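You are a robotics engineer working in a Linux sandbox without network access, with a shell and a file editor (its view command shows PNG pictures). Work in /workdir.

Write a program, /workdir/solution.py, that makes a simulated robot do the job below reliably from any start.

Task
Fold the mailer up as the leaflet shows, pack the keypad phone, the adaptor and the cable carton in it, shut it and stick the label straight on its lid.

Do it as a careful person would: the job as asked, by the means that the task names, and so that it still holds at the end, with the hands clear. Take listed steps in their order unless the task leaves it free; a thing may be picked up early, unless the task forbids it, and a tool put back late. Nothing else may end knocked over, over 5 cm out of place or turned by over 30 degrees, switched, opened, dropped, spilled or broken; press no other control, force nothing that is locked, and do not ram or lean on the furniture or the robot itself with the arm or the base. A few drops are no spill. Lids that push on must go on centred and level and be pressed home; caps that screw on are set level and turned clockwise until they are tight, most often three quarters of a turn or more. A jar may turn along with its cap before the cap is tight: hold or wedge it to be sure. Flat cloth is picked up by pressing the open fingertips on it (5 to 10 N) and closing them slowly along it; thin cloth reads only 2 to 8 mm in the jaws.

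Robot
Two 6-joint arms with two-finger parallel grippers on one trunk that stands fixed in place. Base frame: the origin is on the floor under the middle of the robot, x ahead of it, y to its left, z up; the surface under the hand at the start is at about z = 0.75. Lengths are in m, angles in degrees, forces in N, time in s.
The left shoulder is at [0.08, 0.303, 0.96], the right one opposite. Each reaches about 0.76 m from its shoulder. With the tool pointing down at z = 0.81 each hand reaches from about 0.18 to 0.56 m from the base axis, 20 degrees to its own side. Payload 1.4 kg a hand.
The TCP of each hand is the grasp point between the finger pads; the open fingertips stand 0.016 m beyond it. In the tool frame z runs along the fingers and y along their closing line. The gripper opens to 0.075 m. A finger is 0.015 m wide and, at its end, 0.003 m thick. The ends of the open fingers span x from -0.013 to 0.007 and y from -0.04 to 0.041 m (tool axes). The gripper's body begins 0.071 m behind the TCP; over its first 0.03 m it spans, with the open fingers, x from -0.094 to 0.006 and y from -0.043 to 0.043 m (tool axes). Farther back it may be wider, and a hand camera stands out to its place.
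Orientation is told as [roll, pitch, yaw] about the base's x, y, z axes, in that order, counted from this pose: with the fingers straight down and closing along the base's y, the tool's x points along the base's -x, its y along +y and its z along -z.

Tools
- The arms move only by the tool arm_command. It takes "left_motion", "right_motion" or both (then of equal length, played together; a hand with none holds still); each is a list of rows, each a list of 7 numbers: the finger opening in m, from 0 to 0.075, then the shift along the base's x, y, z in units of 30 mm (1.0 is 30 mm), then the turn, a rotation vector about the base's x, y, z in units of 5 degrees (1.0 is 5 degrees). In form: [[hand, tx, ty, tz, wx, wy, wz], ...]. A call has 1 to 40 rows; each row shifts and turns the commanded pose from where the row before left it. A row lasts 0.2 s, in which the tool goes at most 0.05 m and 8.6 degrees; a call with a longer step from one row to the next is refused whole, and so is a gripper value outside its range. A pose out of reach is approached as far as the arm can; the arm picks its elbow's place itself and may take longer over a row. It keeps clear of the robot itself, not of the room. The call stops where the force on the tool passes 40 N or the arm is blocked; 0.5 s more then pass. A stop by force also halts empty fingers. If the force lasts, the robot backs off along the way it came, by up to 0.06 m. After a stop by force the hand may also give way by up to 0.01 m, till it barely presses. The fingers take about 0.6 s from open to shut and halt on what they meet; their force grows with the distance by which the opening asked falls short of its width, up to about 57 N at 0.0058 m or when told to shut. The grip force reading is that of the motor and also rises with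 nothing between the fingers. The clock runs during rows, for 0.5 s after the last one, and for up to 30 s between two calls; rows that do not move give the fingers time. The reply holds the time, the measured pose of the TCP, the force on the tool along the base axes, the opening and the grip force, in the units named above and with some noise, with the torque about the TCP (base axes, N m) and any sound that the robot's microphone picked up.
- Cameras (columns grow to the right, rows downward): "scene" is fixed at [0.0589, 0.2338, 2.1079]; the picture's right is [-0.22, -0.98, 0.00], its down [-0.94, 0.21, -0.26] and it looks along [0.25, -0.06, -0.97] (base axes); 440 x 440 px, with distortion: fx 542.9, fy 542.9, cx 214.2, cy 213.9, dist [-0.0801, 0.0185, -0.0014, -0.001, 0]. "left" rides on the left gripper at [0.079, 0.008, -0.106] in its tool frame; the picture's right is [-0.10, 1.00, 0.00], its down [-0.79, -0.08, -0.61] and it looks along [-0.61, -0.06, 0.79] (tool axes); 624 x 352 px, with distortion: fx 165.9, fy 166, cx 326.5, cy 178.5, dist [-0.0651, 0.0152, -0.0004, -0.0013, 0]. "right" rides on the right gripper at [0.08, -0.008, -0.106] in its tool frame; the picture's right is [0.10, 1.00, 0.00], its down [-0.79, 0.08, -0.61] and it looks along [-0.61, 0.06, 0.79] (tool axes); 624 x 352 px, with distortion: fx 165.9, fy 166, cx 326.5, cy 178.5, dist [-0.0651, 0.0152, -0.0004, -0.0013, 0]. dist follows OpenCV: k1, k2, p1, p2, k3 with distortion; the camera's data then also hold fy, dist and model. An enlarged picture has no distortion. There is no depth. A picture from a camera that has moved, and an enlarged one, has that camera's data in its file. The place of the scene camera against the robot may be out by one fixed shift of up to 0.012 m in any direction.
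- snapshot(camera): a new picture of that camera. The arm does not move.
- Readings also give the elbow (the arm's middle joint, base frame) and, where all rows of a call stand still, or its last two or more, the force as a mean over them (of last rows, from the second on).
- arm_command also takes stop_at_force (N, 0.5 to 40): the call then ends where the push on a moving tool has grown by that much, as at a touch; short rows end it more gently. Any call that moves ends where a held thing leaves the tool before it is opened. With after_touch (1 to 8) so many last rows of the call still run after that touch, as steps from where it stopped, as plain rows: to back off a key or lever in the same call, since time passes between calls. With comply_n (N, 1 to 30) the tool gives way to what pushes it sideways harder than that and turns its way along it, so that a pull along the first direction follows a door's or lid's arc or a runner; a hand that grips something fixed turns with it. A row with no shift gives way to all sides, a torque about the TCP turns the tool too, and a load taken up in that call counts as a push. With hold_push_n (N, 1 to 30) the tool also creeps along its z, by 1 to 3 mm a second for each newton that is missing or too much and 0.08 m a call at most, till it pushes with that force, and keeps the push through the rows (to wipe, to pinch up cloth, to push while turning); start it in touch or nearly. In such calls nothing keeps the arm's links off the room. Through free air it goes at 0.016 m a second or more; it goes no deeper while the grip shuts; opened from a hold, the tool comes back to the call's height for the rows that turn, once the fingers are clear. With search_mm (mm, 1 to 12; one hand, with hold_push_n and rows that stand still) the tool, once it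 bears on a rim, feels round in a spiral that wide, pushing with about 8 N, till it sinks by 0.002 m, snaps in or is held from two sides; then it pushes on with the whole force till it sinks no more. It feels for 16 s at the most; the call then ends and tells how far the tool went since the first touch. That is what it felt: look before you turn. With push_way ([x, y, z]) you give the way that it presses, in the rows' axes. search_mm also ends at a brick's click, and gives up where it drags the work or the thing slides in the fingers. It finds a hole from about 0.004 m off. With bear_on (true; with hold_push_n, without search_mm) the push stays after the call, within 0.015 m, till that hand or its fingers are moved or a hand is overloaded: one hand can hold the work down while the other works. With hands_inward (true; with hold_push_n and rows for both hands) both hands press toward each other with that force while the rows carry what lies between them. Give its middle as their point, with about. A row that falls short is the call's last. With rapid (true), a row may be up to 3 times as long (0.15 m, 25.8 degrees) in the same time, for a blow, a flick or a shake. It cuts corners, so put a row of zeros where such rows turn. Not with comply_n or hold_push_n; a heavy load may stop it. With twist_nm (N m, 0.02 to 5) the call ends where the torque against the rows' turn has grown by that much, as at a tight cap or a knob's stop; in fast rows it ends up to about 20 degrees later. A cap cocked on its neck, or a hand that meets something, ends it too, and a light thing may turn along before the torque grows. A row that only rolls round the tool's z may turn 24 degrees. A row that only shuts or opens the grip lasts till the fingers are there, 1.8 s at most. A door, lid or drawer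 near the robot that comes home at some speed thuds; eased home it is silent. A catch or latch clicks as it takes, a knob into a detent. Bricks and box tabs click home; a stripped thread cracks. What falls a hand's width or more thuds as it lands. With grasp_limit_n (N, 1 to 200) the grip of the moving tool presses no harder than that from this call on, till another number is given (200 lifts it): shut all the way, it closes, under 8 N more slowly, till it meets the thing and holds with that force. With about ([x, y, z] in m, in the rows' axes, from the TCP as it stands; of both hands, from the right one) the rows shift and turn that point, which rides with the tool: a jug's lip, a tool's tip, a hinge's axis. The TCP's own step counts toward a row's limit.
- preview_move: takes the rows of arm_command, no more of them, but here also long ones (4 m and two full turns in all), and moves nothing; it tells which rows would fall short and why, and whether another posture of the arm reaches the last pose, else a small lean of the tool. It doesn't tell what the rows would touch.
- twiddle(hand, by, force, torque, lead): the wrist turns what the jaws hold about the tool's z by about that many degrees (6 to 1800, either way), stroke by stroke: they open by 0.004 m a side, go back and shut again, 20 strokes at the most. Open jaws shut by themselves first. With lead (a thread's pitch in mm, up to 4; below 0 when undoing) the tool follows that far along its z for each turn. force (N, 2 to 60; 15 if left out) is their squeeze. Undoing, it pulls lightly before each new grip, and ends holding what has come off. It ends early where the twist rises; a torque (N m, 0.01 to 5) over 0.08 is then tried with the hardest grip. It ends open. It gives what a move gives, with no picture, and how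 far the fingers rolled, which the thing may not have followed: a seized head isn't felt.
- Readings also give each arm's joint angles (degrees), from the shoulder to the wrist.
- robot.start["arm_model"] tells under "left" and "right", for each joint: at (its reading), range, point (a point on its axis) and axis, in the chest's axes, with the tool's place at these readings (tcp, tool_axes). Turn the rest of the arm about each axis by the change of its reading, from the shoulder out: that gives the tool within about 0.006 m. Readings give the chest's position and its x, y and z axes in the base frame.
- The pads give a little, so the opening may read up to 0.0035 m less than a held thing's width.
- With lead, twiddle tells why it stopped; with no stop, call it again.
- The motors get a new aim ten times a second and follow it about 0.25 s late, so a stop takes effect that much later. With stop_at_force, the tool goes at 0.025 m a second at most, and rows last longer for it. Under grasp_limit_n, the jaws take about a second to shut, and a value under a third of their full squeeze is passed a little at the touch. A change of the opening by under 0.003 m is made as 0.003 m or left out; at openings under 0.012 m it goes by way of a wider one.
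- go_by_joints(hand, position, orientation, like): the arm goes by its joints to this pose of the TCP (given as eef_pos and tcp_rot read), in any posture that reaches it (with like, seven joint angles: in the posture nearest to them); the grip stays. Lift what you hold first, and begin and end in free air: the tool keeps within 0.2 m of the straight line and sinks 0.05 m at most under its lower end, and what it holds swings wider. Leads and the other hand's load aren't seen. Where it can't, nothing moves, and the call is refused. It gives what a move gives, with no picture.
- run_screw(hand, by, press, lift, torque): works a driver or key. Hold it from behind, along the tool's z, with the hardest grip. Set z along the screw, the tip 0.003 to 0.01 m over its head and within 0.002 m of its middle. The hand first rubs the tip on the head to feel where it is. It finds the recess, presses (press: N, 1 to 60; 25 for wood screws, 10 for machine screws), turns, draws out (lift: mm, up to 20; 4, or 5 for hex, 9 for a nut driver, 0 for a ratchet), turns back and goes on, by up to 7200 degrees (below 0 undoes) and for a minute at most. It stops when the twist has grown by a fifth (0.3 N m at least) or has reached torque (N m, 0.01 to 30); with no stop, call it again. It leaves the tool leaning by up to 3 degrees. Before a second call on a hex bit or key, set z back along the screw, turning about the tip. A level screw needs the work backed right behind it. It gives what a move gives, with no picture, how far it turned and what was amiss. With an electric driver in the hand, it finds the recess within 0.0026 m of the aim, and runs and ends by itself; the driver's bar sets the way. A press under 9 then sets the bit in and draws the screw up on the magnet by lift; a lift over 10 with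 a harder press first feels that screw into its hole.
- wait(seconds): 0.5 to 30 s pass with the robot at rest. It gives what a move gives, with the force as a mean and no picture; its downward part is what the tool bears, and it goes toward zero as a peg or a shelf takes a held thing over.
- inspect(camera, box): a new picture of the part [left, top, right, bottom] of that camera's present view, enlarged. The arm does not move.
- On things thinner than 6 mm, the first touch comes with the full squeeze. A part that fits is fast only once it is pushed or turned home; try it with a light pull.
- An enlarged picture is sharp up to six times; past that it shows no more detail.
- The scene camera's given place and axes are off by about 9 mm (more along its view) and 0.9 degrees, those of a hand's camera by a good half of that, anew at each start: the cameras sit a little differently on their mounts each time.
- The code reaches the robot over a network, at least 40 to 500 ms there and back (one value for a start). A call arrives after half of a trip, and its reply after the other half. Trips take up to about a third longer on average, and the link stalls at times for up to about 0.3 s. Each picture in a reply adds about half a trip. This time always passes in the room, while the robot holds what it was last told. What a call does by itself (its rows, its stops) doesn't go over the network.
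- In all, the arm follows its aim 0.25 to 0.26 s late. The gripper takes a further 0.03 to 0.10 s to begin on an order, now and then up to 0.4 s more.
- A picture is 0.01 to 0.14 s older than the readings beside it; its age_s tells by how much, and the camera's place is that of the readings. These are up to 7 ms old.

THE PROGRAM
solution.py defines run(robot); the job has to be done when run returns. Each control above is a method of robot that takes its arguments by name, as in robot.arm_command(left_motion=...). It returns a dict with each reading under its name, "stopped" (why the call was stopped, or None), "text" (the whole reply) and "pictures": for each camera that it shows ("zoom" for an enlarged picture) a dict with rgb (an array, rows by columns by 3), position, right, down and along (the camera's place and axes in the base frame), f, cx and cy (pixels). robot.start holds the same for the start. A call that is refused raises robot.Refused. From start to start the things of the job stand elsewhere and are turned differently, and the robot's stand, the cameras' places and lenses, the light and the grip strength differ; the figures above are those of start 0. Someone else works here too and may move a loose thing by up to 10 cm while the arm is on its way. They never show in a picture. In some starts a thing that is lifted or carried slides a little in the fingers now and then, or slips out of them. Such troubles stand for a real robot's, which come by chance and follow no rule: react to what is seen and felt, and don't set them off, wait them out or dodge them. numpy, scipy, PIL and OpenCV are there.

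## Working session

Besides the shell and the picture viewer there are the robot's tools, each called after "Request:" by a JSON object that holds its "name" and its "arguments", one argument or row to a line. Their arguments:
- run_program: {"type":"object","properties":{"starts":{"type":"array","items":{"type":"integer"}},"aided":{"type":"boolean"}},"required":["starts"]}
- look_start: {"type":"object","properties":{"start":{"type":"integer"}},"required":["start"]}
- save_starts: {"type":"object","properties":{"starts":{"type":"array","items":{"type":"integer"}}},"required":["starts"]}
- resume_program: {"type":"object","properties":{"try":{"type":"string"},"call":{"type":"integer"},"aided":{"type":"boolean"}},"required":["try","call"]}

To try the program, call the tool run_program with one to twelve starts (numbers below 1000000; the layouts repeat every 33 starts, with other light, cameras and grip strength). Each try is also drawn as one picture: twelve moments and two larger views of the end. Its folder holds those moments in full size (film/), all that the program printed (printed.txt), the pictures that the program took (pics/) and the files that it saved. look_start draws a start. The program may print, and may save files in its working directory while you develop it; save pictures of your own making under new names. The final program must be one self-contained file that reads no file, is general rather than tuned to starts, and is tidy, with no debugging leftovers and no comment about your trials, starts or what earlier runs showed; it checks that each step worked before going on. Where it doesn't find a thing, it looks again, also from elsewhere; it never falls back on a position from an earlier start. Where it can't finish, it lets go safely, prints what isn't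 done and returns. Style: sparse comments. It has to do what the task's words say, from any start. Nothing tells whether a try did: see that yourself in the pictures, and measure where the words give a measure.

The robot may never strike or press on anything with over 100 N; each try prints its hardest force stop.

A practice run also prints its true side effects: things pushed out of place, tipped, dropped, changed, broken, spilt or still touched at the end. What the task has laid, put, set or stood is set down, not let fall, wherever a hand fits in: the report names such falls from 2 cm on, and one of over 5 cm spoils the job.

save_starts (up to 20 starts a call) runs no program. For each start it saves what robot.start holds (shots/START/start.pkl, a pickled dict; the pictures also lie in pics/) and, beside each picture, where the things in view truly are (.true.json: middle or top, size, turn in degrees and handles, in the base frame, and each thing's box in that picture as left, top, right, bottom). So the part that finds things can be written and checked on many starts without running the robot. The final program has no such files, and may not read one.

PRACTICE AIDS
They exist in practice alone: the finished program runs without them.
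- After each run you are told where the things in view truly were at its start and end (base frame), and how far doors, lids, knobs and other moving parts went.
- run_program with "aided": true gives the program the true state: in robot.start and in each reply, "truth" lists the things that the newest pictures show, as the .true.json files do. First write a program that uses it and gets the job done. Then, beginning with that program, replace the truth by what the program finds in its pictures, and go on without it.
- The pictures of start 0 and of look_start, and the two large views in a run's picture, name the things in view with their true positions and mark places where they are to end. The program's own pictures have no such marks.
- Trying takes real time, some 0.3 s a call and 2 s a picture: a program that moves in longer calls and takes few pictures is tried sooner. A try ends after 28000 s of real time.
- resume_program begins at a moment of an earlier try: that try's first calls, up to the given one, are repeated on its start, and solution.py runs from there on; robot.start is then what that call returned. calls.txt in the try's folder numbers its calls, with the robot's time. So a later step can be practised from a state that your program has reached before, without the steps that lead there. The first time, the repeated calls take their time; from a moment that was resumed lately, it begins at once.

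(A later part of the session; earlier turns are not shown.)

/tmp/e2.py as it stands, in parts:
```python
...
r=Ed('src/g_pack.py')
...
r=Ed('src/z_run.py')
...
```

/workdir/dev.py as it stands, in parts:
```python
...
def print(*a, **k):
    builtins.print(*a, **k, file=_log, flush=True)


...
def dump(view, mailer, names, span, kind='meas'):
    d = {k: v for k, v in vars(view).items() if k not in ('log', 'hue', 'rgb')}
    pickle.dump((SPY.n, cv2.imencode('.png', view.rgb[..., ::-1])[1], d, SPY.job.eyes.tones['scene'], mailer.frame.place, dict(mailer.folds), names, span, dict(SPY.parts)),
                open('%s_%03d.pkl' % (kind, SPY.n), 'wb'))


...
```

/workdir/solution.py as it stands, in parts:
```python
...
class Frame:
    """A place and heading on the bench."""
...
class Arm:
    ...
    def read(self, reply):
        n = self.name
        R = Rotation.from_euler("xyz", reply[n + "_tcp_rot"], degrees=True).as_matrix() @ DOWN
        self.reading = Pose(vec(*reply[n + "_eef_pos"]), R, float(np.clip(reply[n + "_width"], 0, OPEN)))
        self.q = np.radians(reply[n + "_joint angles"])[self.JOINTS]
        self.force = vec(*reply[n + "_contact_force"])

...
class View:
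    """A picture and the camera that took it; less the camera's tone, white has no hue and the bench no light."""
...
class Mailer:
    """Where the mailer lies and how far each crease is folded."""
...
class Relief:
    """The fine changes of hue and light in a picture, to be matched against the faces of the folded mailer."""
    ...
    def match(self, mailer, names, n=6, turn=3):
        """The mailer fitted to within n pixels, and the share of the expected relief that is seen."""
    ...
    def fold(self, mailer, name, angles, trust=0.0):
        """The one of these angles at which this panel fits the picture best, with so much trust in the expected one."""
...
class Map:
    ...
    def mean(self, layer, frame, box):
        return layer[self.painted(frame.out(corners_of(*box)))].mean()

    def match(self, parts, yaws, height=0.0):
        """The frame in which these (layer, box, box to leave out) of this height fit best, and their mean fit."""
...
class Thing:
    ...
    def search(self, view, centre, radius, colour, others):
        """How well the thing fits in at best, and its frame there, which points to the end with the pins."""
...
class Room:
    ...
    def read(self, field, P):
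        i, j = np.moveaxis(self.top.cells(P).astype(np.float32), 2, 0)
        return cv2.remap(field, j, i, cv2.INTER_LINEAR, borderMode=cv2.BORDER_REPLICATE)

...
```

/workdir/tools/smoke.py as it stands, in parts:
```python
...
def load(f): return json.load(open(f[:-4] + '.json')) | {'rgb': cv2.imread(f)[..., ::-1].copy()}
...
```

```bash
cd /workdir; sed -n '330,420p;476,500p' runs/104_start1020/log.txt | cut -c1-210
```

```text
310 raise_sid+6 L[-5 253 95] F[1 1 0] w0 m[-9 -1 1] -1 bw=76 fw=88 rbe=86 rfe=89
311 raise_sid+7 R[5 -95 14] F[1 2 0] w2 g60 m[-8 -2 19] 0 t9 bw=74 fw=85 rbe=82 rfe=88 row=9
312 raise_sid+8 L[-2 210 36] F[-1 1 0] w0 m[-7 -3 19] -1 t9 bw=74 fw=85 low=3 rbe=82 rfe=89 row=9
313 raise_sid+9 R[1 -96 7] F[2 -1 14] w2 g60 m[-9 -4 2] -1 bw=73 fw=88 liw=7 low=14 lwt=8 rbe=82 rfe=89
314 follow+5 L[1 191 63] F[2 3 -1] w0 m[-8 -4 2] -1 bw=73 fw=88 liw=11 low=24 lwt=12 rbe=82 rfe=90
315 follow+5 L[-2 159 90] F[2 2 -2] w0 m[-8 -4 2] -1 fw=89 lfe=89 liw=7 low=48 lwt=8 rbe=82 rfe=90
316 follow+5 L[-1 129 108] F[2 2 0] w0 m[-8 -4 2] -2 fw=89 lfe=89 liw=7 low=66 lwt=8 rbe=82 rfe=90
317 follow+5 L[3 97 115] F[0 1 -1] w0 m[-7 -5 2] -2 lbe=87 lfe=89 liw=6 low=83 lwt=7 rbe=82 rfe=90
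318 follow+5 L[4 100 115] F[-1 1 0] w0 m[-7 -5 2] -2 lbe=87 lfe=89 liw=5 low=83 lwt=6 rbe=82 rfe=90
319 follow+5 L[1 100 112] F[1 1 1] w0 m[-7 -5 2] -2 lbe=87 lfe=89 liw=5 low=83 lwt=6 rbe=82 rfe=90
   .raise_side True
   LOOK raised
   .measure 0.20 (0.406 0.019 -1) err [-9 -2  2] 0 t0 {'back': 74.0, 'lid': 0.0} [73.0, 1.1, 88.7]
320 look L[1 100 112] F[1 1 1] w0 R[1 -96 6] F[2 0 14] w2 g60 m[-7 -5 2] -2 lbe=87 lfe=89 liw=5 low=83 lwt=6 rbe=82 rfe=90
322 follow+5 L[1 81 109] F[-2 2 0] w0 m[-7 -5 2] -2 lbe=90 lfe=90 liw=8 low=90 lwt=9 rbe=82 rfe=90
323 follow+5 L[3 75 102] F[-2 4 2] w20 m[-6 -5 2] -3 lbe=92 lfe=90 liw=13 low=90 lwt=27 rbe=82 rfe=91
324 follow+5 L[3 72 90] F[-2 2 2] w48 m[-6 -6 1] -3 lbe=95 lfe=90 liw=13 low=90 lwt=51 rbe=82 rfe=91
325 follow+5 L[2 74 77] F[-2 1 2] w68 m[-6 -6 1] -3 fw=89 lbe=97 lfe=90 liw=20 low=90 lwt=62 rbe=82 rfe=91
326 follow+5 L[3 76 59] F[1 0 4] w68 m[-6 -6 1] -3 fw=90 lbe=96 lfe=90 liw=38 low=89 lwt=66 rbe=82 rfe=91
327 follow+5 L[3 84 43] F[-1 -1 4] w65 m[-6 -6 1] -3 fw=90 lbe=92 lfe=90 liw=69 low=89 lwt=58 rbe=82 rfe=91
328 follow+5 L[3 86 42] F[1 -1 3] w65 m[-6 -6 1] -3 fw=90 lbe=91 lfe=90 liw=73 low=88 lwt=58 rbe=82 rfe=91
329 roll_side+11 L[8 88 20] F[-3 -3 7] w56 m[-6 -5 1] -3 fw=90 lbe=89 lfe=90 liw=102 low=89 lwt=48 rbe=82 rfe=91
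330 roll_side+17 L[8 92 18] F[-1 -1 7] w8 g60 m[-6 -2 1] -2 fw=90 lbe=90 lfe=90 liw=124 low=90 lwt=55 rbe=82 rfe=91
331 roll_side+20 L[7 89 18] F[-2 -1 16] w17 g12 m[-6 -2 1] -2 fw=90 lbe=90 lfe=90 liw=121 low=90 lwt=48 rbe=82 rfe=91
332 roll_side+21 L[3 90 4] F[0 -1 19] w21 g11 m[-6 -2 1] -2 fw=90 lbe=90 lfe=90 liw=122 low=90 lwt=45 rbe=82 rfe=91
333 roll_side+22 L[6 93 5] F[2 -3 8] w9 g58 m[-6 -2 1] -2 fw=90 lbe=90 lfe=90 liw=124 low=90 lwt=55 rbe=82 rfe=91
334 roll_side+23 L[6 93 5] F[2 -2 8] w8 g57 m[-7 -2 1] -2 fw=90 lbe=90 lfe=90 liw=124 low=90 lwt=56 rbe=82 rfe=91
335 roll_side+16 L[6 84 15] F[0 -2 -2] w40 m[-8 0 2] -1 t1 fw=90 lbe=89 lfe=90 liw=114 low=90 lwt=37 rbe=81 rfe=90
336 roll_side+17 L[1 95 9] F[2 -3 3] w8 g60 m[-10 1 1] 0 lbe=90 lfe=90 liw=124 low=90 lwt=55 rbe=80 rfe=89
337 roll_side+20 L[1 94 9] F[-1 -1 8] w11 g13 m[-10 1 1] 0 fw=90 lbe=90 lfe=90 liw=123 low=90 lwt=54 rbe=80 rfe=89
338 roll_side+21 L[-3 97 2] F[-3 -1 23] w11 g7 m[-10 1 1] 0 fw=90 lbe=90 lfe=90 liw=123 low=90 lwt=54 rbe=80 rfe=89
339 roll_side+22 L[1 95 4] F[-2 0 15] w8 g60 m[-10 1 1] 0 lbe=90 lfe=90 liw=123 low=90 lwt=56 rbe=80 rfe=89
340 roll_side+23 L[1 95 4] F[-2 0 15] w8 g60 m[-10 1 1] 0 lbe=90 lfe=90 liw=123 low=90 lwt=56 rbe=80 rfe=89
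341 roll_side+16 L[4 88 13] F[-1 -1 0] w40 m[-10 1 2] 0 fw=90 lbe=89 lfe=90 liw=115 low=90 lwt=40 rbe=80 rfe=89
342 roll_side+17 L[1 96 8] F[1 -4 1] w8 g61 m[-11 1 1] 0 lbe=90 lfe=90 liw=124 low=90 lwt=55 rbe=79 rfe=89
343 roll_side+20 L[0 95 8] F[1 -2 8] w11 g10 m[-11 1 1] 0 fw=91 lbe=90 lfe=90 liw=123 low=90 lwt=55 rbe=79 rfe=89
344 roll_side+21 L[-5 98 2] F[-2 0 24] w11 g11 m[-11 1 1] 0 fw=91 lbe=90 lfe=90 liw=122 low=90 lwt=55 rbe=79 rfe=89
345 roll_side+22 L[-1 96 5] F[-2 0 15] w8 g59 m[-11 1 1] 0 lbe=90 lfe=90 liw=123 low=90 lwt=56 rbe=79 rfe=89
346 roll_side+23 L[-1 96 5] F[-2 0 14] w8 g60 m[-11 1 1] 0 lbe=90 lfe=90 liw=123 low=90 lwt=56 rbe=79 rfe=89
   .roll_side False
   LOOK failed
   .measure 0.25 (0.404 0.024 1) err [-11  -1   1] 0 t0 {'back': 79.5, 'lid': 0.0} [73.0, 1.1, 90.6]
347 look L[-1 96 5] F[-2 0 14] w8 g60 R[1 -92 4] F[-1 0 14] w2 g60 m[-11 1 1] 0 lbe=90 lfe=90 liw=123 low=90 lwt=56 rbe=79 rfe=89
349 release+2 L[2 95 7] F[-1 -1 2] w8 g60 m[-11 1 1] 0 lbe=90 lfe=90 liw=123 low=90 lwt=56 rbe=79 rfe=89
350 release+3 L[4 91 9] F[-2 -1 0] w26 m[-10 1 1] 0 fw=91 lbe=90 lfe=90 liw=119 low=90 lwt=46 rbe=79 rfe=89
351 let_go+3 L[-47 99 102] F[0 0 -2] w26 m[-11 1 2] 0 fw=90 lfe=90 liw=74 low=52 lwt=32 rbe=79 rfe=89
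   .rejoin left
   ~park l[ 5 -5  9]
353 flatten_s+5 L[-14 63 146] F[-2 3 -1] w0 m[-10 1 2] 0 bw=78 fw=90 liw=74 rbe=79 rfe=89
354 follow+5 L[0 62 77] F[0 0 1] w0 m[-10 1 2] 0 fw=90 lbe=86 lfe=90 liw=74 low=52 lwt=32 rbe=79 rfe=89
355 follow+5 L[1 102 74] F[1 -1 -1] w0 m[-10 1 2] 0 lbe=86 lfe=90 liw=73 low=35 lwt=32 rbe=79 rfe=89
356 follow+5 L[2 122 52] F[0 0 1] w0 m[-10 1 1] 0 lbe=86 lfe=90 liw=74 low=17 lwt=31 rbe=79 rfe=89
357 follow+5 L[5 149 35] F[1 0 2] w0 m[-10 1 1] 0 lbe=86 lfe=90 liw=71 lwt=26 rbe=79 rfe=89
358 follow+5 L[4 176 21] F[0 -2 2] w0 m[-10 1 2] 0 lbe=86 lfe=90 liw=43 lwt=13 rbe=79 rfe=89
359 follow+5 L[0 196 8] F[0 -2 3] w0 m[-10 2 2] 0 fw=90 lfe=90 liw=4 rbe=79 rfe=89
360 flatten_s+8 L[-2 196 6] F[1 -1 6] w0 m[-10 2 2] 0 fw=90 lfe=90 rbe=79 rfe=89
361 let_go+3 L[2 199 101] F[-3 0 -1] w0 m[-10 2 2] 0 bw=78 fw=90 liw=23 lwt=12 rbe=79 rfe=89
362 release+2 R[7 -88 12] F[-1 -1 -1] w2 g60 m[-7 2 4] 0 t3 bw=74 fw=87 liw=23 low=12 lwt=12 rbe=79 rfe=90
363 release+3 R[6 -90 14] F[0 0 -1] w26 m[-7 3 1] 0 bw=72 fw=49 liw=23 low=12 lwt=12 rbe=79 rfe=89
364 let_go+3 R[-41 -92 108] F[0 1 -1] w26 m[-7 3 1] 0 fw=49 lbe=86 lfe=90 liw=23 low=12 lwt=12 rbe=79 rfe=89
   ~park l[-3 -1 -2] r[-1 -2  2]
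   .measure 0.24 (0.407 0.026 0) err [-10  -1   1] 1 t0 {'back': 73.8, 'lid': 0.0} [72.3, 0.6, 49.3]
   track [407.  26.] 0.3 {'back': 74} True
366 seen m[-10 -1 1] 1 liw=23
   .see_front False 49.3
367 take_fron+10 R[-82 -36 119] F[-1 -2 1] w75 m[-10 -1 1] 1 bw=72 fw=49 lbe=86 lfe=90 rbe=79 rfe=89
368 follow+5 R[-83 -37 71] F[-1 0 0] w75 m[-10 -1 1] 1 bw=72 fw=49 lfe=90 rbe=79 rfe=89
369 follow+5 R[-83 -40 72] F[1 1 -1] w75 m[-10 -1 1] 1 bw=72 fw=49 lfe=90 rbe=79 rfe=89
370 take_fron+13 R[-75 -40 28] F[0 -1 2] w31 m[-10 -1 1] 1 bw=72 fw=49 lbe=86 lfe=90 rbe=79 rfe=89
371 take_fron+14 R[-73 -39 30] F[-1 0 0] w2 g60 m[-9 -1 2] -0 t1 bw=70 fw=54 lbe=85 lfe=90 rbe=79 rfe=89
372 stand_fro+1 R[-56 -42 33] F[-2 0 12] w2 g60 m[-6 0 1] -0 bw=70 fw=83 lfe=90 rbe=79 rfe=89
373 carry+5 R[-64 -44 47] F[1 1 0] w2 g60 m[-15 -5 7] -0 t6 bw=70 fw=77 lbe=85 lfe=90 rbe=79 rfe=89
374 follow+5 R[-65 -46 44] F[-1 -1 2] w2 g60 m[-17 -7 6] -1 t5 bw=70 fw=79 lbe=85 lfe=90 rbe=79 rfe=89
375 follow+5 R[-66 -45 42] F[0 0 2] w2 g60 m[-17 -7 5] -0 t4 bw=70 fw=80 lfe=90 rbe=79 rfe=89
376 carry+8 R[-64 -48 34] F[-1 -1 18] w2 g61 m[-15 -7 1] -1 bw=70 fw=83 lfe=90 rbe=79 rfe=89
   .measure 0.26 (0.401 0.020 -1) err [-9 -1  1] -0 t0 {'back': 70.4, 'lid': 0.0} [69.7, 0.2, 83.2]
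   track [401.  20.] -0.8 {'back': 70} True
377 seen m[-9 -1 1] -0 bw=70 fw=83 lfe=90 rbe=79 rfe=89
   .carry True
378 stand_bac+3 L[127 161 152] F[3 1 0] w0 m[-9 -1 1] -0 bw=70 fw=83 lbe=85 lfe=90 rbe=79 rfe=89
379 stand_bac+4 L[53 74 126] F[3 2 -1] w0 m[-9 -1 2] -0 bw=92 fw=83 lbe=86 lfe=90 llwg=4 l=5 rbe=79 rfe=89
380 stand_bac+5 L[100 167 119] F[-3 -2 0] w0 m[-9 -1 1] -0 bw=76 fw=83 lbe=86 lfe=90 liw=23 llwg=2 rbe=79 rfe=89
   .measure 0.25 (0.400 0.019 -1) err [-8  0  1] -0 t0 {'back': 76.6, 'lid': 0.0} [75.6, 4.6, 83.1]
   track [400.  19.] -0.5 {'back': 77} True
381 seen m[-8 0 1] -0 bw=76 fw=83 lbe=86 lfe=90 liw=23 llwg=2 rbe=79 rfe=89
382 stand_fro+1 R[-54 -42 34] F[-2 -2 15] w2 g60 m[-8 0 1] -0 bw=76 fw=86 lbe=86 lfe=90 liw=23 llwg=2 rbe=79 rfe=89
383 straddle_+1 L[-19 93 104] F[-1 1 -1] w36 m[-8 0 1] -0 fw=86 lbe=86 lfe=90 liw=23 llwg=2 low=13 lwt=12 rbe=79 rfe=89
384 follow+5 L[-1 94 74] F[-3 1 0] w36 m[-8 0 1] -0 fw=86 lbe=86 lfe=90 liw=23 llwg=2 low=13 lwt=12 rbe=79 rfe=89
385 follow+5 L[1 93 73] F[-1 0 0] w36 m[-8 0 1] -0 fw=86 lbe=86 lfe=90 liw=23 llwg=2 low=13 lwt=12 rbe=79 rfe=89
386 follow+5 L[12 91 23] F[0 0 1] w36 m[-8 0 1] -0 bw=76 fw=86 lbe=86 lfe=90 liw=23 low=13 lwt=12 rbe=79 rfe=89
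387 clamp2+9 L[11 92 21] F[-1 0 2] w3 g9 m[-8 0 1] -0 bw=76 fw=86 lbe=93 lfe=93 liw=23 low=13 lwt=12 rbe=79 rfe=89
422 raise_sid+6 L[2 251 106] F[0 -1 1] w0 m[-7 1 1] -0 bw=86 fw=87 liw=23 lwt=12 rbe=88 rfe=88
423 raise_sid+7 R[7 -96 14] F[2 2 0] w2 g60 m[-7 -3 20] -0 t9 bw=86 fw=87 liw=23 lwt=12 rbe=88 rfe=88 row=6 rwt=2
424 raise_sid+8 L[1 202 48] F[-1 -1 1] w0 m[-7 -4 20] -0 t9 bw=86 fw=87 liw=23 low=13 lwt=12 rbe=88 rfe=88 row=6 rwt=2
425 raise_sid+9 R[5 -97 9] F[-4 -2 15] w2 g60 m[-6 -5 1] -0 bw=86 fw=87 liw=23 low=13 lwt=12 rbe=89 rfe=89
426 follow+5 L[2 181 74] F[2 2 0] w0 m[-6 -5 1] -0 bw=86 fw=87 liw=30 low=21 lwt=16 rbe=89 rfe=89
427 follow+5 L[0 159 93] F[1 1 -1] w0 m[-6 -5 1] -0 fw=87 liw=38 low=28 lwt=20 rbe=89 rfe=89
428 follow+5 L[0 131 107] F[0 0 -1] w0 m[-6 -5 1] -0 lfe=91 liw=38 low=23 lwt=20 rbe=89 rfe=89
429 follow+5 L[-1 99 112] F[-1 0 -2] w0 m[-6 -5 1] -0 fw=87 lbe=86 lfe=91 liw=38 rbe=89 rfe=89
   .raise_side True
   LOOK raised
   .measure 0.25 (0.403 0.012 -1) err [-9  0  1] -0 t0 {'back': 87.3, 'lid': 0.0} [86.4, 1.2, 86.6]
430 look L[-1 99 112] F[-1 0 -2] w0 R[5 -97 9] F[-1 -1 13] w2 g60 m[-6 -5 1] -0 fw=87 lbe=86 lfe=91 liw=38 rbe=89 rfe=89
432 follow+5 L[-1 78 109] F[-3 3 -1] w0 m[-6 -5 1] -0 fw=87 lbe=86 lfe=91 liw=38 rbe=89 rfe=89
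433 follow+5 L[1 73 102] F[-2 1 0] w20 m[-6 -5 1] -0 lbe=86 lfe=91 liw=38 rbe=89 rfe=90
434 follow+5 L[1 77 88] F[-1 2 0] w48 m[-6 -5 1] -0 lbe=86 lfe=91 liw=38 low=23 lwt=20 rbe=89 rfe=90
435 follow+5 L[0 82 74] F[-1 2 0] w68 m[-6 -5 1] -0 lbe=86 lfe=91 liw=38 low=23 lwt=20 rbe=89 rfe=90
436 follow+5 L[-1 83 56] F[1 0 1] w68 m[-6 -5 1] -0 lbe=86 lfe=91 liw=38 low=23 lwt=20 rbe=90 rfe=90
437 follow+5 L[-1 87 41] F[0 0 2] w65 m[-5 -5 1] -0 lbe=86 lfe=91 liw=38 low=23 lwt=20 rbe=90 rfe=90
438 roll_side+11 L[-3 107 12] F[0 0 1] w55 m[-5 -5 1] -0 fw=87 lbe=86 lfe=91 liw=38 low=8 lwt=20 rbe=90 rfe=90
439 roll_side+17 L[-3 93 11] F[1 -1 0] w2 g60 m[-4 -1 2] -1 fw=87 lbe=86 lfe=89 liw=37 low=12 lwt=20 rbe=89 rfe=89
   .roll_side False
   LOOK failed
   .measure 0.26 (0.404 0.017 -2) err [-8  0  2] -0 t0 {'back': 87.3, 'lid': 0.0} [86.4, 1.1, 86.7]
440 look L[-3 93 11] F[1 -1 0] w2 g60 R[5 -94 9] F[-1 -1 14] w2 g60 m[-4 -1 2] -1 fw=87 lbe=86 lfe=89 liw=37 low=12 lwt=20 rbe=89 rfe=89
442 release+2 L[-2 94 12] F[1 -1 -3] w2 g60 m[-4 -1 2] -1 t1 fw=87 lbe=86 lfe=89 liw=37 low=12 lwt=20 rbe=89 rfe=89
```

```bash
cd /workdir; ls runs/104_start1020 | head -30; ls runs/104_start1020/pics | tail -60 | tr '\n' ' '; cat dev.py | head -120
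```

```text
calls.txt
ck_fold_ends.pkl
ck_fold_left_ears.pkl
ck_fold_right_ears.pkl
ck_make_room.pkl
ck_place_blank.pkl
ck_survey.pkl
film
film.png
log.txt
meas_143.pkl
meas_175.pkl
meas_193.pkl
meas_211.pkl
meas_223.pkl
meas_250.pkl
meas_254.pkl
meas_265.pkl
meas_273.pkl
meas_297.pkl
meas_309.pkl
meas_320.pkl
meas_347.pkl
meas_366.pkl
meas_377.pkl
meas_381.pkl
meas_388.pkl
meas_390.pkl
meas_392.pkl
meas_394.pkl
391_right.json 391_right.png 410_zoom.json 410_zoom.png 422_zoom.json 422_zoom.png 426_zoom.json 426_zoom.png 434_zoom.json 434_zoom.png 436_zoom.json 436_zoom.png 438_zoom.json 438_zoom.png 440_zoom.json 440_zoom.png 442_zoom.json 442_zoom.png 444_zoom.json 444_zoom.png 446_zoom.json 446_zoom.png 455_zoom.json 455_zoom.png 468_zoom.json 468_zoom.png 478_zoom.json 478_zoom.png 479_right.json 479_right.png 488_zoom.json 488_zoom.png 489_right.json 489_right.png 508_zoom.json 508_zoom.png 522_zoom.json 522_zoom.png 526_zoom.json 526_zoom.png 533_zoom.json 533_zoom.png 535_zoom.json 535_zoom.png 537_zoom.json 537_zoom.png 539_zoom.json 539_zoom.png 542_zoom.json 542_zoom.png 544_zoom.json 544_zoom.png 546_zoom.json 546_zoom.png 548_zoom.json 548_zoom.png 556_zoom.json 556_zoom.png 568_zoom.json 568_zoom.png 

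# ---------------- development only ----------------
import base64, pickle, zlib, traceback
import time, builtins
np.set_printoptions(precision=3, suppress=True, linewidth=200)
_log = open('log.txt', 'w')


def print(*a, **k):
    builtins.print(*a, **k, file=_log, flush=True)


Top = Job
while Top.__subclasses__(): Top = Top.__subclasses__()[0]


def freeze(o):
    if isinstance(o, Job): return ('@', 'Job', freeze(vars(o) | {'relief': None}))
    if isinstance(o, Spy): return ('@spy',)
    if isinstance(o, dict): return {k: freeze(v) for k, v in o.items() if k not in ('pictures', 'truth', 'text')}
    if isinstance(o, list): return [freeze(v) for v in o]
    if type(o).__name__ in ('Rig', 'Arm', 'Pose', 'Frame', 'Eyes', 'View', 'Mailer', 'Job', 'Thing', 'Room', 'Map'):
        d = {k: v for k, v in vars(o).items() if not (type(o).__name__ == 'Eyes' and k == 'rig') and k not in ('log', 'hue')}
        if 'relief' in d: d['relief'] = None
        if 'rgb' in d: d['rgb'] = None
        if type(o).__name__ == 'Map': d = {k: d[k] for k in ('x', 'y', 'cell')}
        return ('@', type(o).__name__, freeze(d))
    return o


def thaw(o, spy):
    if isinstance(o, tuple) and len(o) and isinstance(o[0], str) and o[0] == '@spy': return spy
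    if isinstance(o, tuple) and len(o) and isinstance(o[0], str) and o[0] == '@':
        x = object.__new__(Top if o[1] == "Job" else globals()[o[1]]); vars(x).update(thaw(o[2], spy))
        if o[1] == 'Pose' and 'push' in vars(x): x.load = np.r_[x.push, cross(TIP * x.R[:, 2], x.push)]
        return x
    if isinstance(o, dict): return {k: thaw(v, spy) for k, v in o.items()}
    if isinstance(o, list): return [thaw(v, spy) for v in o]
    return o


class Spy:
    def __init__(s, robot):
        s.r = robot; s.start = robot.start; s.Refused = robot.Refused; s.n = 0; s.parts = {}; s.seen = []; s.note(robot.start)
        s.job = None; s.fmax = 0

    def note(s, r):
        s.clock = r.get('clock') or vars(s).get('clock', 0)
        for t in r.get('truth') or []: s.parts[t['name']] = t
        if r.get('truth'): s.seen = [t['name'] for t in r['truth']]

    def __getattr__(s, name):
        f = getattr(s.r, name)

        def call(**k):
            r = f(**k); s.n += 1; s.note(r)
            if r['stopped']: print('  [%d] STOP' % s.n, r['stopped'][:200], r.get('left_contact_force'), r.get('right_contact_force'))
            for l in r['text'].split('\n'):
                if name == 'arm_command' and l.strip() and not l.startswith(('clock', 'left_', 'right_', 'chest', 'left joints', 'right joints', 'stops so far', 'stopped in')): print('  [%d] >>' % s.n, l[:220])
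            return r
        return call


SPY = None
ONLY = []


def ckpt(name):
    pickle.dump((SPY.n, freeze(SPY.job), SPY.parts), open('ck_%s.pkl' % name, 'wb')); print('== ckpt', name, 'call', SPY.n)


def say(tag='', *hands):
    s, j = SPY, SPY.job
    f = j.mailer.frame; out = '%d %s' % (s.n, tag)
    for h in hands:
        a = j.rig.arm[h]
        out += ' %s%s F%s w%.0f' % (h[0].upper(), np.round(f.into(a.actual.point()) * 1000).astype(int), np.round(a.force @ f.R).astype(int), a.reading.w * 1000) + (' g%.0f' % j.rig.reply[h + '_grasp_force'] if j.rig.reply[h + '_grasp_force'] > 2 and a.reading.w > .001 else '')
    if 'mailer' in s.parts:
        m = s.parts['mailer']
        out += ' m%s %.0f' % (np.round(f.into(m['centre']) * 1000).astype(int), wrap(m['yaw'] + 90 - f.yaw)) + (' t%.0f' % m['tilt'] if m['tilt'] else '')
        out += ' ' + ' '.join('%s=%.0f' % (''.join(x[0] for x in n.split()[1:]) + ('g' if 'wing' in n else ''), s.parts[n]['now']) for n in sorted(s.seen) if 'now' in s.parts[n] and abs(s.parts[n]['now']) > 1.4 and (not ONLY or any(o in n for o in ONLY)))
    print(out.replace('[ ', '[').replace('[ ', '[').replace('   ', ' ').replace('  ', ' '))


def zoom(c=(0, 0, 0.03), r=0.17):
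    return SPY.job.eyes.overview(SPY.job.mailer.frame.out(c), r)


def begin(robot):
    global SPY
    SPY = Spy(robot)
    if STATE:
        SPY.n, frozen, parts = pickle.loads(zlib.decompress(base64.b64decode(STATE)))
        SPY.parts = parts | SPY.parts
        SPY.job = thaw(frozen, SPY); SPY.job.eyes.rig = SPY.job.rig; SPY.job.arm = SPY.job.rig.arm
        if not hasattr(SPY.job.eyes, 'tones'): SPY.job.eyes.tones = {c: View(p).tone() for c, p in robot.start['pictures'].items()}
    else:
        SPY.job = Top(SPY)
    return SPY.job


def cheat(gauge=(0.010, -0.002)):
    m = SPY.parts['mailer']; j = SPY.job
    j.mailer = Mailer(Frame(m['centre'][0] - gauge[0], m['centre'][1] - gauge[1], wrap(m['yaw'] + 90)), j.mailer.folds)


import sys
QUIET = [False]
_move = Rig.move


def _logged(self, *a, **k):
    ok = _move(self, *a, **k)
    f = sys._getframe(1)
    while f.f_code.co_name in ('nudge', '<lambda>', 'go', '<genexpr>'): f = f.f_back
    if not QUIET[0] and f.f_code.co_name not in ('park', 'calibrate'):
        say('%s+%d' % (f.f_code.co_name[:9], f.f_lineno - f.f_code.co_firstlineno), *[h for h in HANDS if h in k])
    return ok
```

```bash
cd /workdir; sed -n '/^class Mailer/,/^class Relief/p' src/b_see.py | head -75; sed -n '/    def fold(/,/^    def [a-z_]*(/p' src/b_see.py; sed -n '/    def measure(/,/    def see_front/p' src/d_job.py; cat tools/m2.py | head -40; sed -n '/^def lean/,/^$/p' src/*.py
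```

```text
class Mailer:
    """Where the mailer lies and how far each crease is folded."""

    PANELS = blank_panels()
    CARD = 0.003

    def __init__(self, frame, folds=None):
        self.frame = frame
        self.folds = dict.fromkeys(self.PANELS, 0.0) | (folds or {})

    def varied(self, x, names=()):
        f = self.frame
        folds = {n: self.folds[n] + np.degrees(a) for n, a in zip(names, x[3:])}
        return Mailer(Frame(f.o[0] + x[0], f.o[1] + x[1], f.yaw + np.degrees(x[2])), self.folds | folds)

    @classmethod
    def outline(cls, name):
        flat = np.array(cls.PANELS[name][2]) / 1000
        return np.c_[flat, np.full(len(flat), cls.CARD / 2)]

    def placements(self):
        """For each panel, the turn and shift that take it from the flat blank to its place."""
        placed = {None: (self.frame.R, self.frame.o)}
        for name, (parent, way, _) in self.PANELS.items():
            R, t = placed[parent]
            if self.folds[name]:
                way = vec(*way, 0)
                crease = way * (self.outline(name) @ way).min() + (0, 0, self.CARD / 2)
                turn = expm(cross(way, (0, 0, 1)) * np.radians(self.folds[name]))
                R, t = R @ turn, t + R @ (crease - turn @ crease)
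            placed[name] = R, t
        del placed[None]
        return placed

    def polygons(self):
        return {name: self.outline(name) @ R.T + t for name, (R, t) in self.placements().items()}

    def distance(self, P):
        """How near these points come to the panels that stand up."""
        gaps = [1.0]
        for name, (R, t) in self.placements().items():
            corners, Q = self.outline(name), (P - t) @ R
            if (corners @ R[2] + t[2]).max() > BENCH + 0.012:
                gaps.append(np.linalg.norm(Q - np.clip(Q, corners.min(0), corners.max(0)), axis=1).min() - self.CARD / 2)
        return min(gaps)

    def silhouette(self, view):
        mask = np.zeros(view.rgb.shape[:2], np.uint8)
        for corners in self.polygons().values():
            ring = np.concatenate([np.linspace(a, b, 4, False) for a, b in zip(corners, np.roll(corners, -1, 0))])
            cv2.fillPoly(mask, [np.round(view.project(ring) * 8).astype(np.int32)], 1, shift=3)
        return mask

    def shaded(self, view):
        """A picture with three layers: one for card, how light it is when lit from above, and one for its fluted edges."""
        image = np.zeros((*view.rgb.shape[:2], 3), np.float32)
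        panels = [(self.outline(name) @ R.T + t, R[:, 2]) for name, (R, t) in self.placements().items()]
        for corners, normal in sorted(panels, key=lambda panel: panel[0][:, 2].mean()):
            half = normal * np.sign((view.o - corners[0]) @ normal) * self.CARD / 2
            near, far = np.round(view.project(np.array([corners + half, corners - half])) * 8).astype(np.int32)
            for edge in np.stack([near, far, np.roll(far, 1, 0), np.roll(near, 1, 0)], 1):
                cv2.fillPoly(image, [edge], (1, -0.3, 1), shift=3)
            cv2.fillPoly(image, [near], (1, 0.75 * abs(normal[2]) - 0.55, 0), shift=3)
        return image


def rim_samples(spacing=0.005):
    """Points along the edges of all panels, each with its edge's direction and its panel's number."""
    rows = []
    for k, name in enumerate(Mailer.PANELS):
        corners = Mailer.outline(name)
        for a, b in zip(corners, np.roll(corners, -1, 0)):
            n = int(np.linalg.norm(b - a) / spacing)
            rows += [np.r_[a + (b - a) * (i + 0.5) / n, unit(b - a), k] for i in range(n) if n > 1]
    rows = np.array(rows)
    def fold(self, mailer, name, angles, trust=0.0):
        """The one of these angles at which this panel fits the picture best, with so much trust in the expected one."""
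        def fit(angle):
            shape = Mailer(mailer.frame, mailer.folds | {name: angle}).shaded(self.view)
            return (shape * (self.seen + self.card[..., None] * (0.1, 0, 0))).sum() - trust * abs(angle - mailer.folds[name])

        return max(angles, key=fit)


def search_blank(view, near=None, cell=0.004):
    """Matches the flat blank, at every place and heading or near a frame, against the card's colour."""
    n = int(0.31 / cell)
    middle, span = (vec(0.45, 0), 0.28) if near is None else (near.o, 0.05)
    steps = cell * np.arange(-n - int(span / cell), n + int(span / cell) + 1)
    x, y = np.meshgrid(middle[0] + steps, middle[1] + steps, indexing="ij")
    P = np.dstack([x, y, np.full_like(x, BENCH)])
    px, ray = view.project(P), P - view.o
    hue = view.sample(view.hue, px)
    seen = view.shows(px) & (ray @ view.R[:, 2] > 0.4 * np.linalg.norm(ray, axis=2))
    card = seen * card_colour(hue)
    best = (-np.inf,)
    for yaw in range(-180, 180, 4) if near is None else near.yaw + np.arange(-8, 9, 2):
        shape = np.zeros((2 * n + 1, 2 * n + 1), np.uint8)
        for corners in Mailer(Frame(0, 0, yaw)).polygons().values():
            cv2.fillPoly(shape, [np.round((corners[:, 1::-1] / cell + n) * 8).astype(np.int32)], 1, shift=3)
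        pattern = 2.0 * shape - cv2.dilate(shape, np.ones((11, 11), np.uint8))
        score = cv2.matchTemplate(card, pattern.astype(np.float32), cv2.TM_CCORR) / abs(pattern).sum()
        i, j = np.unravel_index(score.argmax(), score.shape)
        best = max(best, (score[i, j], x[i + n, 0], y[0, j + n], yaw))
    return best[0], Mailer(Frame(*best[1:]))
    def measure(self, names, span, variants=({},)):
        """The share of the mailer that is seen, and the best fitting variant with its place and these folds measured."""
        view = self.eyes.overview(self.frame.out((0.02, 0, 0.03)), 0.24 + span)
        relief, free = Relief(view, self.room.edge), tuple(dict.fromkeys(("lid" if self.mailer.folds["right outer"] else "back", *names)))
        rough = [guess for folds in variants
                 for guess in relief.guesses(Mailer(self.frame, self.mailer.folds | folds), free if span > 0.1 else names, span)]
        mailer, share = max((relief.match(mailer, free) for mailer in rough), key=lambda found: found[1])
        return share, mailer, relief

    def track(self, *names, variants=({},)):
        """Follows the mailer, looking farther afield if need be; says whether it was seen."""
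        found = self.measure(names, 0.03, variants)
        if found[0] < 0.24:
            found = max(found, self.measure(names, 0.12, variants), key=lambda found: found[0])
        share, mailer, self.relief = found
        if share > 0.15:
            self.mailer = mailer
        return share > 0.15

    def find(self, *names):
        """Follows the mailer with the hands out of the way."""
        self.park(*HANDS)
        if not (self.track(*names) or self.track("back", "lid", *names)):
            raise Trouble("the mailer is not to be seen")

    def see_folds(self, *names):
        """Reads these folds off the last picture of the mailer."""
        for name in names:
            self.mailer.folds[name] = self.relief.fold(self.mailer, name, range(-15, 111, 5), 0.7)

    def see_front(self):
import cv2,glob,numpy as np
def mont(run,ids,cols,W,out,crop=None):
    ims=[]
    for i in ids:
        f=glob.glob(f'/workdir/runs/{run}/pics/{i:03d}_*.png')[0]
        im=cv2.imread(f)
        if crop: h,w=im.shape[:2]; im=im[int(crop[1]*h):int(crop[3]*h),int(crop[0]*w):int(crop[2]*w)]
        h,w=im.shape[:2]; im=cv2.resize(im,(W,int(W*h/w)),interpolation=cv2.INTER_CUBIC)
        im=np.clip(im.astype(float)*1.25,0,255).astype(np.uint8)
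        cv2.putText(im,str(i),(4,14),0,0.5,(0,255,255),1); ims.append(im)
    rows=[]
    for i in range(0,len(ims),cols):
        a=ims[i:i+cols]; H=max(x.shape[0] for x in a)
        a=[np.pad(x,((0,H-x.shape[0]),(0,0),(0,0))) for x in a]; a+=[np.zeros((H,W,3),np.uint8)]*(cols-len(a)); rows.append(np.hstack(a))
    cv2.imwrite('/workdir/'+out,np.vstack(rows))
def lean(hand, pitch=0.0, roll=0.0, yaw=0.0, swing=0.0):
    """A tool turned by yaw towards the other hand, its top leant out to its own side and to the robot,
    and the whole then swung round from that side towards the robot."""
    return rz(SIDE[hand] * swing) @ ry(-pitch) @ rx(-SIDE[hand] * roll) @ rz(-SIDE[hand] * yaw)
```

```bash
cd /workdir; sed -n '/^def blank_panels/,/^class Mailer/p' src/b_see.py; sed -n '/^def _measure\|meas_/,+6p' dev.py | head -30; grep -n "see_front\|front_stands\|folds\[\"front\"\]" src/*.py; cat > /tmp/fr.py <<'E'
import pickle,glob,sys,io,numpy as np,cv2
src=open('/workdir/solution.py').read().split('# ---------------- development only')[0]
exec(src)
from multiprocessing import Pool
def one(f):
    n,png,vd,tone,place,folds,names,span,parts=pickle.load(open(f,'rb'))
    fw=[p['now'] for k,p in parts.items() if k.endswith('front wall')]
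    if not fw or fw[0]<40 or folds['back']<65 or folds['left outer']: return
    rgb=cv2.imdecode(np.frombuffer(png,np.uint8),1)
    return f,fw[0],type(vd),list(vd),tone,place,folds
print(one('/workdir/runs/104_start1015/'+sorted(__import__('os').listdir('/workdir/runs/104_start1015'),key=lambda x:(not x.startswith('meas_2'),x))[8]))
E
python3 /tmp/fr.py; grep -ln "meas_" tools/*.py; sed -n '/^class View/,/def project/p' src/b_see.py; sed -n '/^class Relief/,/def guesses/p' src/b_see.py
```

```text
def blank_panels():
    """Each panel's parent, the way it reaches out from its crease, and its outline in mm."""
    panels = {
        "floor": (None, (0, 0), mirrored([(-54, 95.7), (54, 95.7)])),
        "front": ("floor", (-1, 0), mirrored([(-106, 2), (-109, 8), (-116.2, 10.5), (-116.2, 92.2), (-54, 92.2)])),
        "back": ("floor", (1, 0), mirrored([(54, 92.2), (117, 92.2)])),
        "lid": ("back", (1, 0), mirrored([(117, 84.5), (221.5, 84.5)])),
        "tuck": ("lid", (1, 0), mirrored([(221.5, 80), (260, 80), (272, 74), (278, 57)])),
    }
    ear = [(56.5, 92.2), (56.5, 139), (60, 142), (99.5, 142), (113.5, 118), (115, 92.2)]
    sides = {
        "front ear": ("front", [(-u, v) for u, v in ear[::-1]]),
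        "back ear": ("back", ear),
        "outer": ("floor", [(-55.5, 95.7), (-55.5, 158.8), (55.5, 158.8), (55.5, 95.7)]),
        "top": ("outer", [(-52, 158.8), (-52, 165.6), (52, 165.6), (52, 158.8)]),
        "inner": ("top", [(-52, 165.6), (-48.5, 227.6), (48.5, 227.6), (52, 165.6)]),
        "wing": ("lid", [(120, 84.5), (126, 103), (137, 117), (151, 130), (164, 138.5), (196, 138.5), (215, 84.5)]),
    }
    for hand, s in SIDE.items():
        for name, (parent, outline) in sides.items():
            parent = f"{hand} {parent}" if parent in sides else parent
            panels[f"{hand} {name}"] = (parent, (0, s), [(u, s * v) for u, v in outline[::s]])
    return panels


class Mailer:
src/d_job.py:95:    def see_front(self):
src/d_job.py:97:        self.mailer.folds["front"] = self.relief.fold(self.mailer, "front", (49, 86))
src/d_job.py:98:        return self.mailer.folds["front"] > 60
src/e_fold.py:100:            self.mailer.folds["front"] = 50
src/e_fold.py:176:        self.see_front()
src/e_fold.py:177:        angle, move = self.mailer.folds["front"], self.rig.move
src/e_fold.py:194:        self.mailer.folds["front"] = angle
src/e_fold.py:360:    def front_stands(self, hand):
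src/e_fold.py:362:        stands = self.see_front()
src/e_fold.py:368:        if not self.front_stands(hand):
src/z_run.py:53:            lifted = self.mailer.folds["front"] > 30
src/z_run.py:102:                if not (self.pinches("right") or self.front_stands("left")):
('/workdir/runs/104_start1015/meas_258.pkl', 76.1, <class 'dict'>, ['o', 'R', 'f', 'c', 'dist', 'size'], array([-0.06601961,  0.18867304,  4.38911009]), array([ 0.41344991,  0.01805433, -0.3       ]), {'floor': 0.0, 'front': 77, 'back': np.float64(85.13333333333331), 'lid': 0.0, 'tuck': 0.0, 'left front ear': 88, 'left back ear': 88, 'left outer': 0.0, 'left top': 0.0, 'left inner': 0.0, 'left wing': 0.0, 'right front ear': 0.0, 'right back ear': 0.0, 'right outer': 0.0, 'right top': 0.0, 'right inner': 0.0, 'right wing': 0.0})
tools/t_berth.py
tools/t_track.py
class View:
    """A picture and the camera that took it; less the camera's tone, white has no hue and the bench no light."""

    WOOD = vec(-0.26, 0.54, 0)

    def __init__(self, picture, tone=(0, 0, 0)):
        self.rgb = np.asarray(picture["rgb"])
        self.o = vec(*picture["position"])
        axes = np.column_stack([picture[k] for k in ("right", "down", "along")])
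        self.R = Rotation.from_matrix(axes).as_matrix()
        self.f = vec(picture["f"], picture.get("fy", picture["f"]))
        self.c = vec(picture["cx"], picture["cy"])
        self.dist = np.zeros(5) if picture.get("dist") is None else vec(*picture["dist"])
        self.size = vec(*self.rgb.shape[1::-1])
        self.log = np.log(cv2.GaussianBlur(self.rgb.astype(np.float32), (0, 0), 0.8) + 6)
        self.hue = cv2.GaussianBlur(self.log[..., [1, 0]] - self.log[..., [0, 2]], (0, 0), 1.0) - np.float32(tone[:2])
        self.log -= np.float32(tone[2])

    def tone(self):
        """The camera's tone, from the bench: the warmest of the common colours before the robot."""
        grid = np.dstack([*np.mgrid[0.3:0.7:0.005, -0.4:0.4:0.005], np.full((80, 160), BENCH)])
        px = self.project(grid)
        use = self.shows(px) & ((grid - self.o) @ self.R[:, 2] > 0.05)
        colours = np.dstack([self.sample(self.hue, px), self.sample(self.log, px)[..., 1]])[use]
        colours = colours[(colours[:, 1] - colours[:, 0] > 0.35) & (colours[:, 2] > 3.5)]
        pale = colours[:, 0] - 0.4 * colours[:, 1]
        return np.median(colours[abs(pale - np.percentile(pale, 15)) < 0.05], 0) - self.WOOD

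    def moved(self, x, pivot):
        view, turn = copy.copy(self), expm(x[3:])
        view.o, view.R = pivot + turn @ (self.o - pivot) + x[:3], turn @ self.R
        return view

    def project(self, P):
class Relief:
    """The fine changes of hue and light in a picture, to be matched against the faces of the folded mailer."""

    def __init__(self, view, edge):
        self.view, light = view, view.log[..., 1]
        self.card = np.maximum(card_colour(view.hue), -ramp(light, -0.75, -0.35))
        beyond = view.project(corners_of(edge - 0.3, edge, -0.6, 0.6) + BENCH * UP)
        cv2.fillPoly(self.card, [beyond.astype(np.int32)], 0)
        self.warm = cv2.erode(ramp(view.hue[..., 1] - view.hue[..., 0], 0.26, 0.44), np.ones((7, 7), np.uint8))[..., None]
        changes = detail(np.dstack([(view.hue[..., 0] - 0.4 * view.hue[..., 1]) / 0.04, view.log[..., 1] / 0.15]))
        grain = ramp(cv2.GaussianBlur(abs(light - cv2.GaussianBlur(light, (0, 0), 1.2)), (0, 0), 1), 0, 0.08)
        self.seen = detail(np.dstack([cv2.GaussianBlur(np.clip(changes, -1, 1) * self.warm, (0, 0), 1), 2 * grain]))

    def pixels(self, mailer, span):
        return int(span * self.view.f[0] / ((mailer.frame.o - self.view.o) @ self.view.R[:, 2]))

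    def guesses(self, mailer, names, span):
```

```bash
cd /workdir; sed -n 1,30p tools/t_track.py; cat > /tmp/fr.py <<'E'
import pickle,glob,sys,io,numpy as np,cv2,re
src=open('/workdir/solution.py').read().split('# ---------------- development only')[0]
exec(src)
cv2.setNumThreads(1)
from multiprocessing import Pool
A=range(44,101,4)
def one(f):
    n,png,vd,tone,place,folds,names,span,parts=pickle.load(open(f,'rb'))
    fw=[p['now'] for k,p in parts.items() if k.endswith('front wall')]
    if not fw or fw[0]<40 or folds['back']<65 or folds['left outer'] or not folds['left front ear']: return
    log=open(f.rsplit('/',1)[0]+'/log.txt').read()
    if not re.search(r'\n%d seen'%n,log): return
    rgb=cv2.imdecode(np.frombuffer(png,np.uint8),1)
    R=vd['R']
    view=View(dict(rgb=rgb[...,::ORD],position=vd['o'],right=R[:,0],down=R[:,1],along=R[:,2],f=vd['f'][0],fy=vd['f'][1],cx=vd['c'][0],cy=vd['c'][1],dist=vd['dist']),tone)
    rel=Relief(view,0.17)
    m,share=rel.match(Mailer(Frame(*place),folds),('back',))
    return f.split('/')[-2][9:],n,fw[0],round(share,2),rel.fold(m,'front',A),rel.fold(m,'front',(49,74,86))
ORD=int(sys.argv[1])
fs=sorted(glob.glob('/workdir/runs/104_*/meas_*.pkl'))
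with Pool(2) as p: R=[r for r in p.map(one,fs,8) if r]
pickle.dump(R,open('/tmp/fr.pkl','wb'))
import collections
G=collections.defaultdict(list)
for s,n,t,sh,a,b in R: G[s].append('%.0f:%d'%(t,a))
for s in G: print(s,' '.join(G[s]))
print(np.mean([r[3] for r in R]))
E
grep -n "imencode" dev.py; grep -n "self.edge" src/c_room.py | head -3
```

```text
exec(open('/workdir/tools/meas.py').read())
import os
def cases(pattern='088_start*'):
    for d in sorted(glob.glob('/workdir/runs/'+pattern)):
        marks=[(int(l.split()[3]),l.split()[1]) for l in open(d+'/log.txt') if l.startswith('#### ') and l.split()[2:3]==['call']]
        last=None
        for f in sorted(glob.glob(d+'/meas_*.pkl')):
            n=int(f[-7:-4]); stage=next((s for k,s in marks if k>=n),'after')
            yield d.split('start')[1],n,stage,f
def truth_frame(parts):
    m=parts['mailer']; return Frame(*m['centre'][:2],wrap(m['yaw']+90))
def nows(parts): return {k[7:]:v['now'] for k,v in parts.items() if 'now' in v}
def meas(v,m,names,span):
    rough=match_shape(v,m,names,span,400*span)
    x,_,share=fit_outline(lambda x:([v],rough.varied(x,names)),vec(.02,.02,.1,*[.2]*len(names)),(8,5,3,3))
    return rough,rough.varied(x,names),share
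GAUGE={}
def gauge(s,pattern='088'):
    if s not in GAUGE:
        f=next(f for a,n,st,f in cases(pattern+'_start'+s)); v,m,names,span,parts=load_meas(f)
        got=meas(v,m,names,span)[1]; T=truth_frame(parts); GAUGE[s]=T.place-got.frame.place
    return GAUGE[s]
def true_mailer(s,m,parts,pattern='088'):
    return Mailer(Frame(*(truth_frame(parts).place-gauge(s,pattern))),m.folds)
170:    pickle.dump((SPY.n, cv2.imencode('.png', view.rgb[..., ::-1])[1], d, SPY.job.eyes.tones['scene'], mailer.frame.place, dict(mailer.folds), names, span, dict(SPY.parts)),
71:        self.edge = top.x[(share < 0.4) & (top.x[:, 0] < 0.4), 0].max() + 0.003
73:        clutter = (~top.wood & ~known & (top.x > self.edge + 0.012)).astype(np.uint8)
122:            over = self.edge - self.spread(stage.frames, stage.front)[:, 0, 0]
```

```bash
cd /workdir; time timeout 170 python3 /tmp/fr.py -1
```

```text
1011 82:80 82:80 86:84 86:88 86:88
1013 84:84 84:84 87:88 88:88 88:88
1014 83:84 83:84 87:88 87:88 87:88
1015 83:84 83:84 76:76 76:76 76:76 48:48 82:80 82:84 86:88 86:84 48:48 83:80 86:88
1016 80:80 87:88 88:88 88:88 43:84 43:88 82:84 82:84 86:88
1020 83:84 83:80 87:88 87:88 88:88 49:48 83:84 83:84 87:84 87:84 49:48 83:80 83:80 87:88 87:84
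1022 82:84 82:84 87:88 86:88 87:88 87:88 87:88 87:88 87:88 88:88 88:88
118 82:84 82:84 85:84 85:84 85:84 86:84
134 81:84 81:84 85:88 86:88 86:88 86:88 85:88
151 82:80 82:80 86:84 85:84 86:84
152 82:84 82:84 86:88 86:84 86:88 86:88 87:88 87:88 86:88 86:88 87:88 87:88
187 82:84 82:84 86:88 86:88 87:88 86:88 87:88
0.26239997
real	0m27.302s
user	0m52.844s
sys	0m0.562s
```

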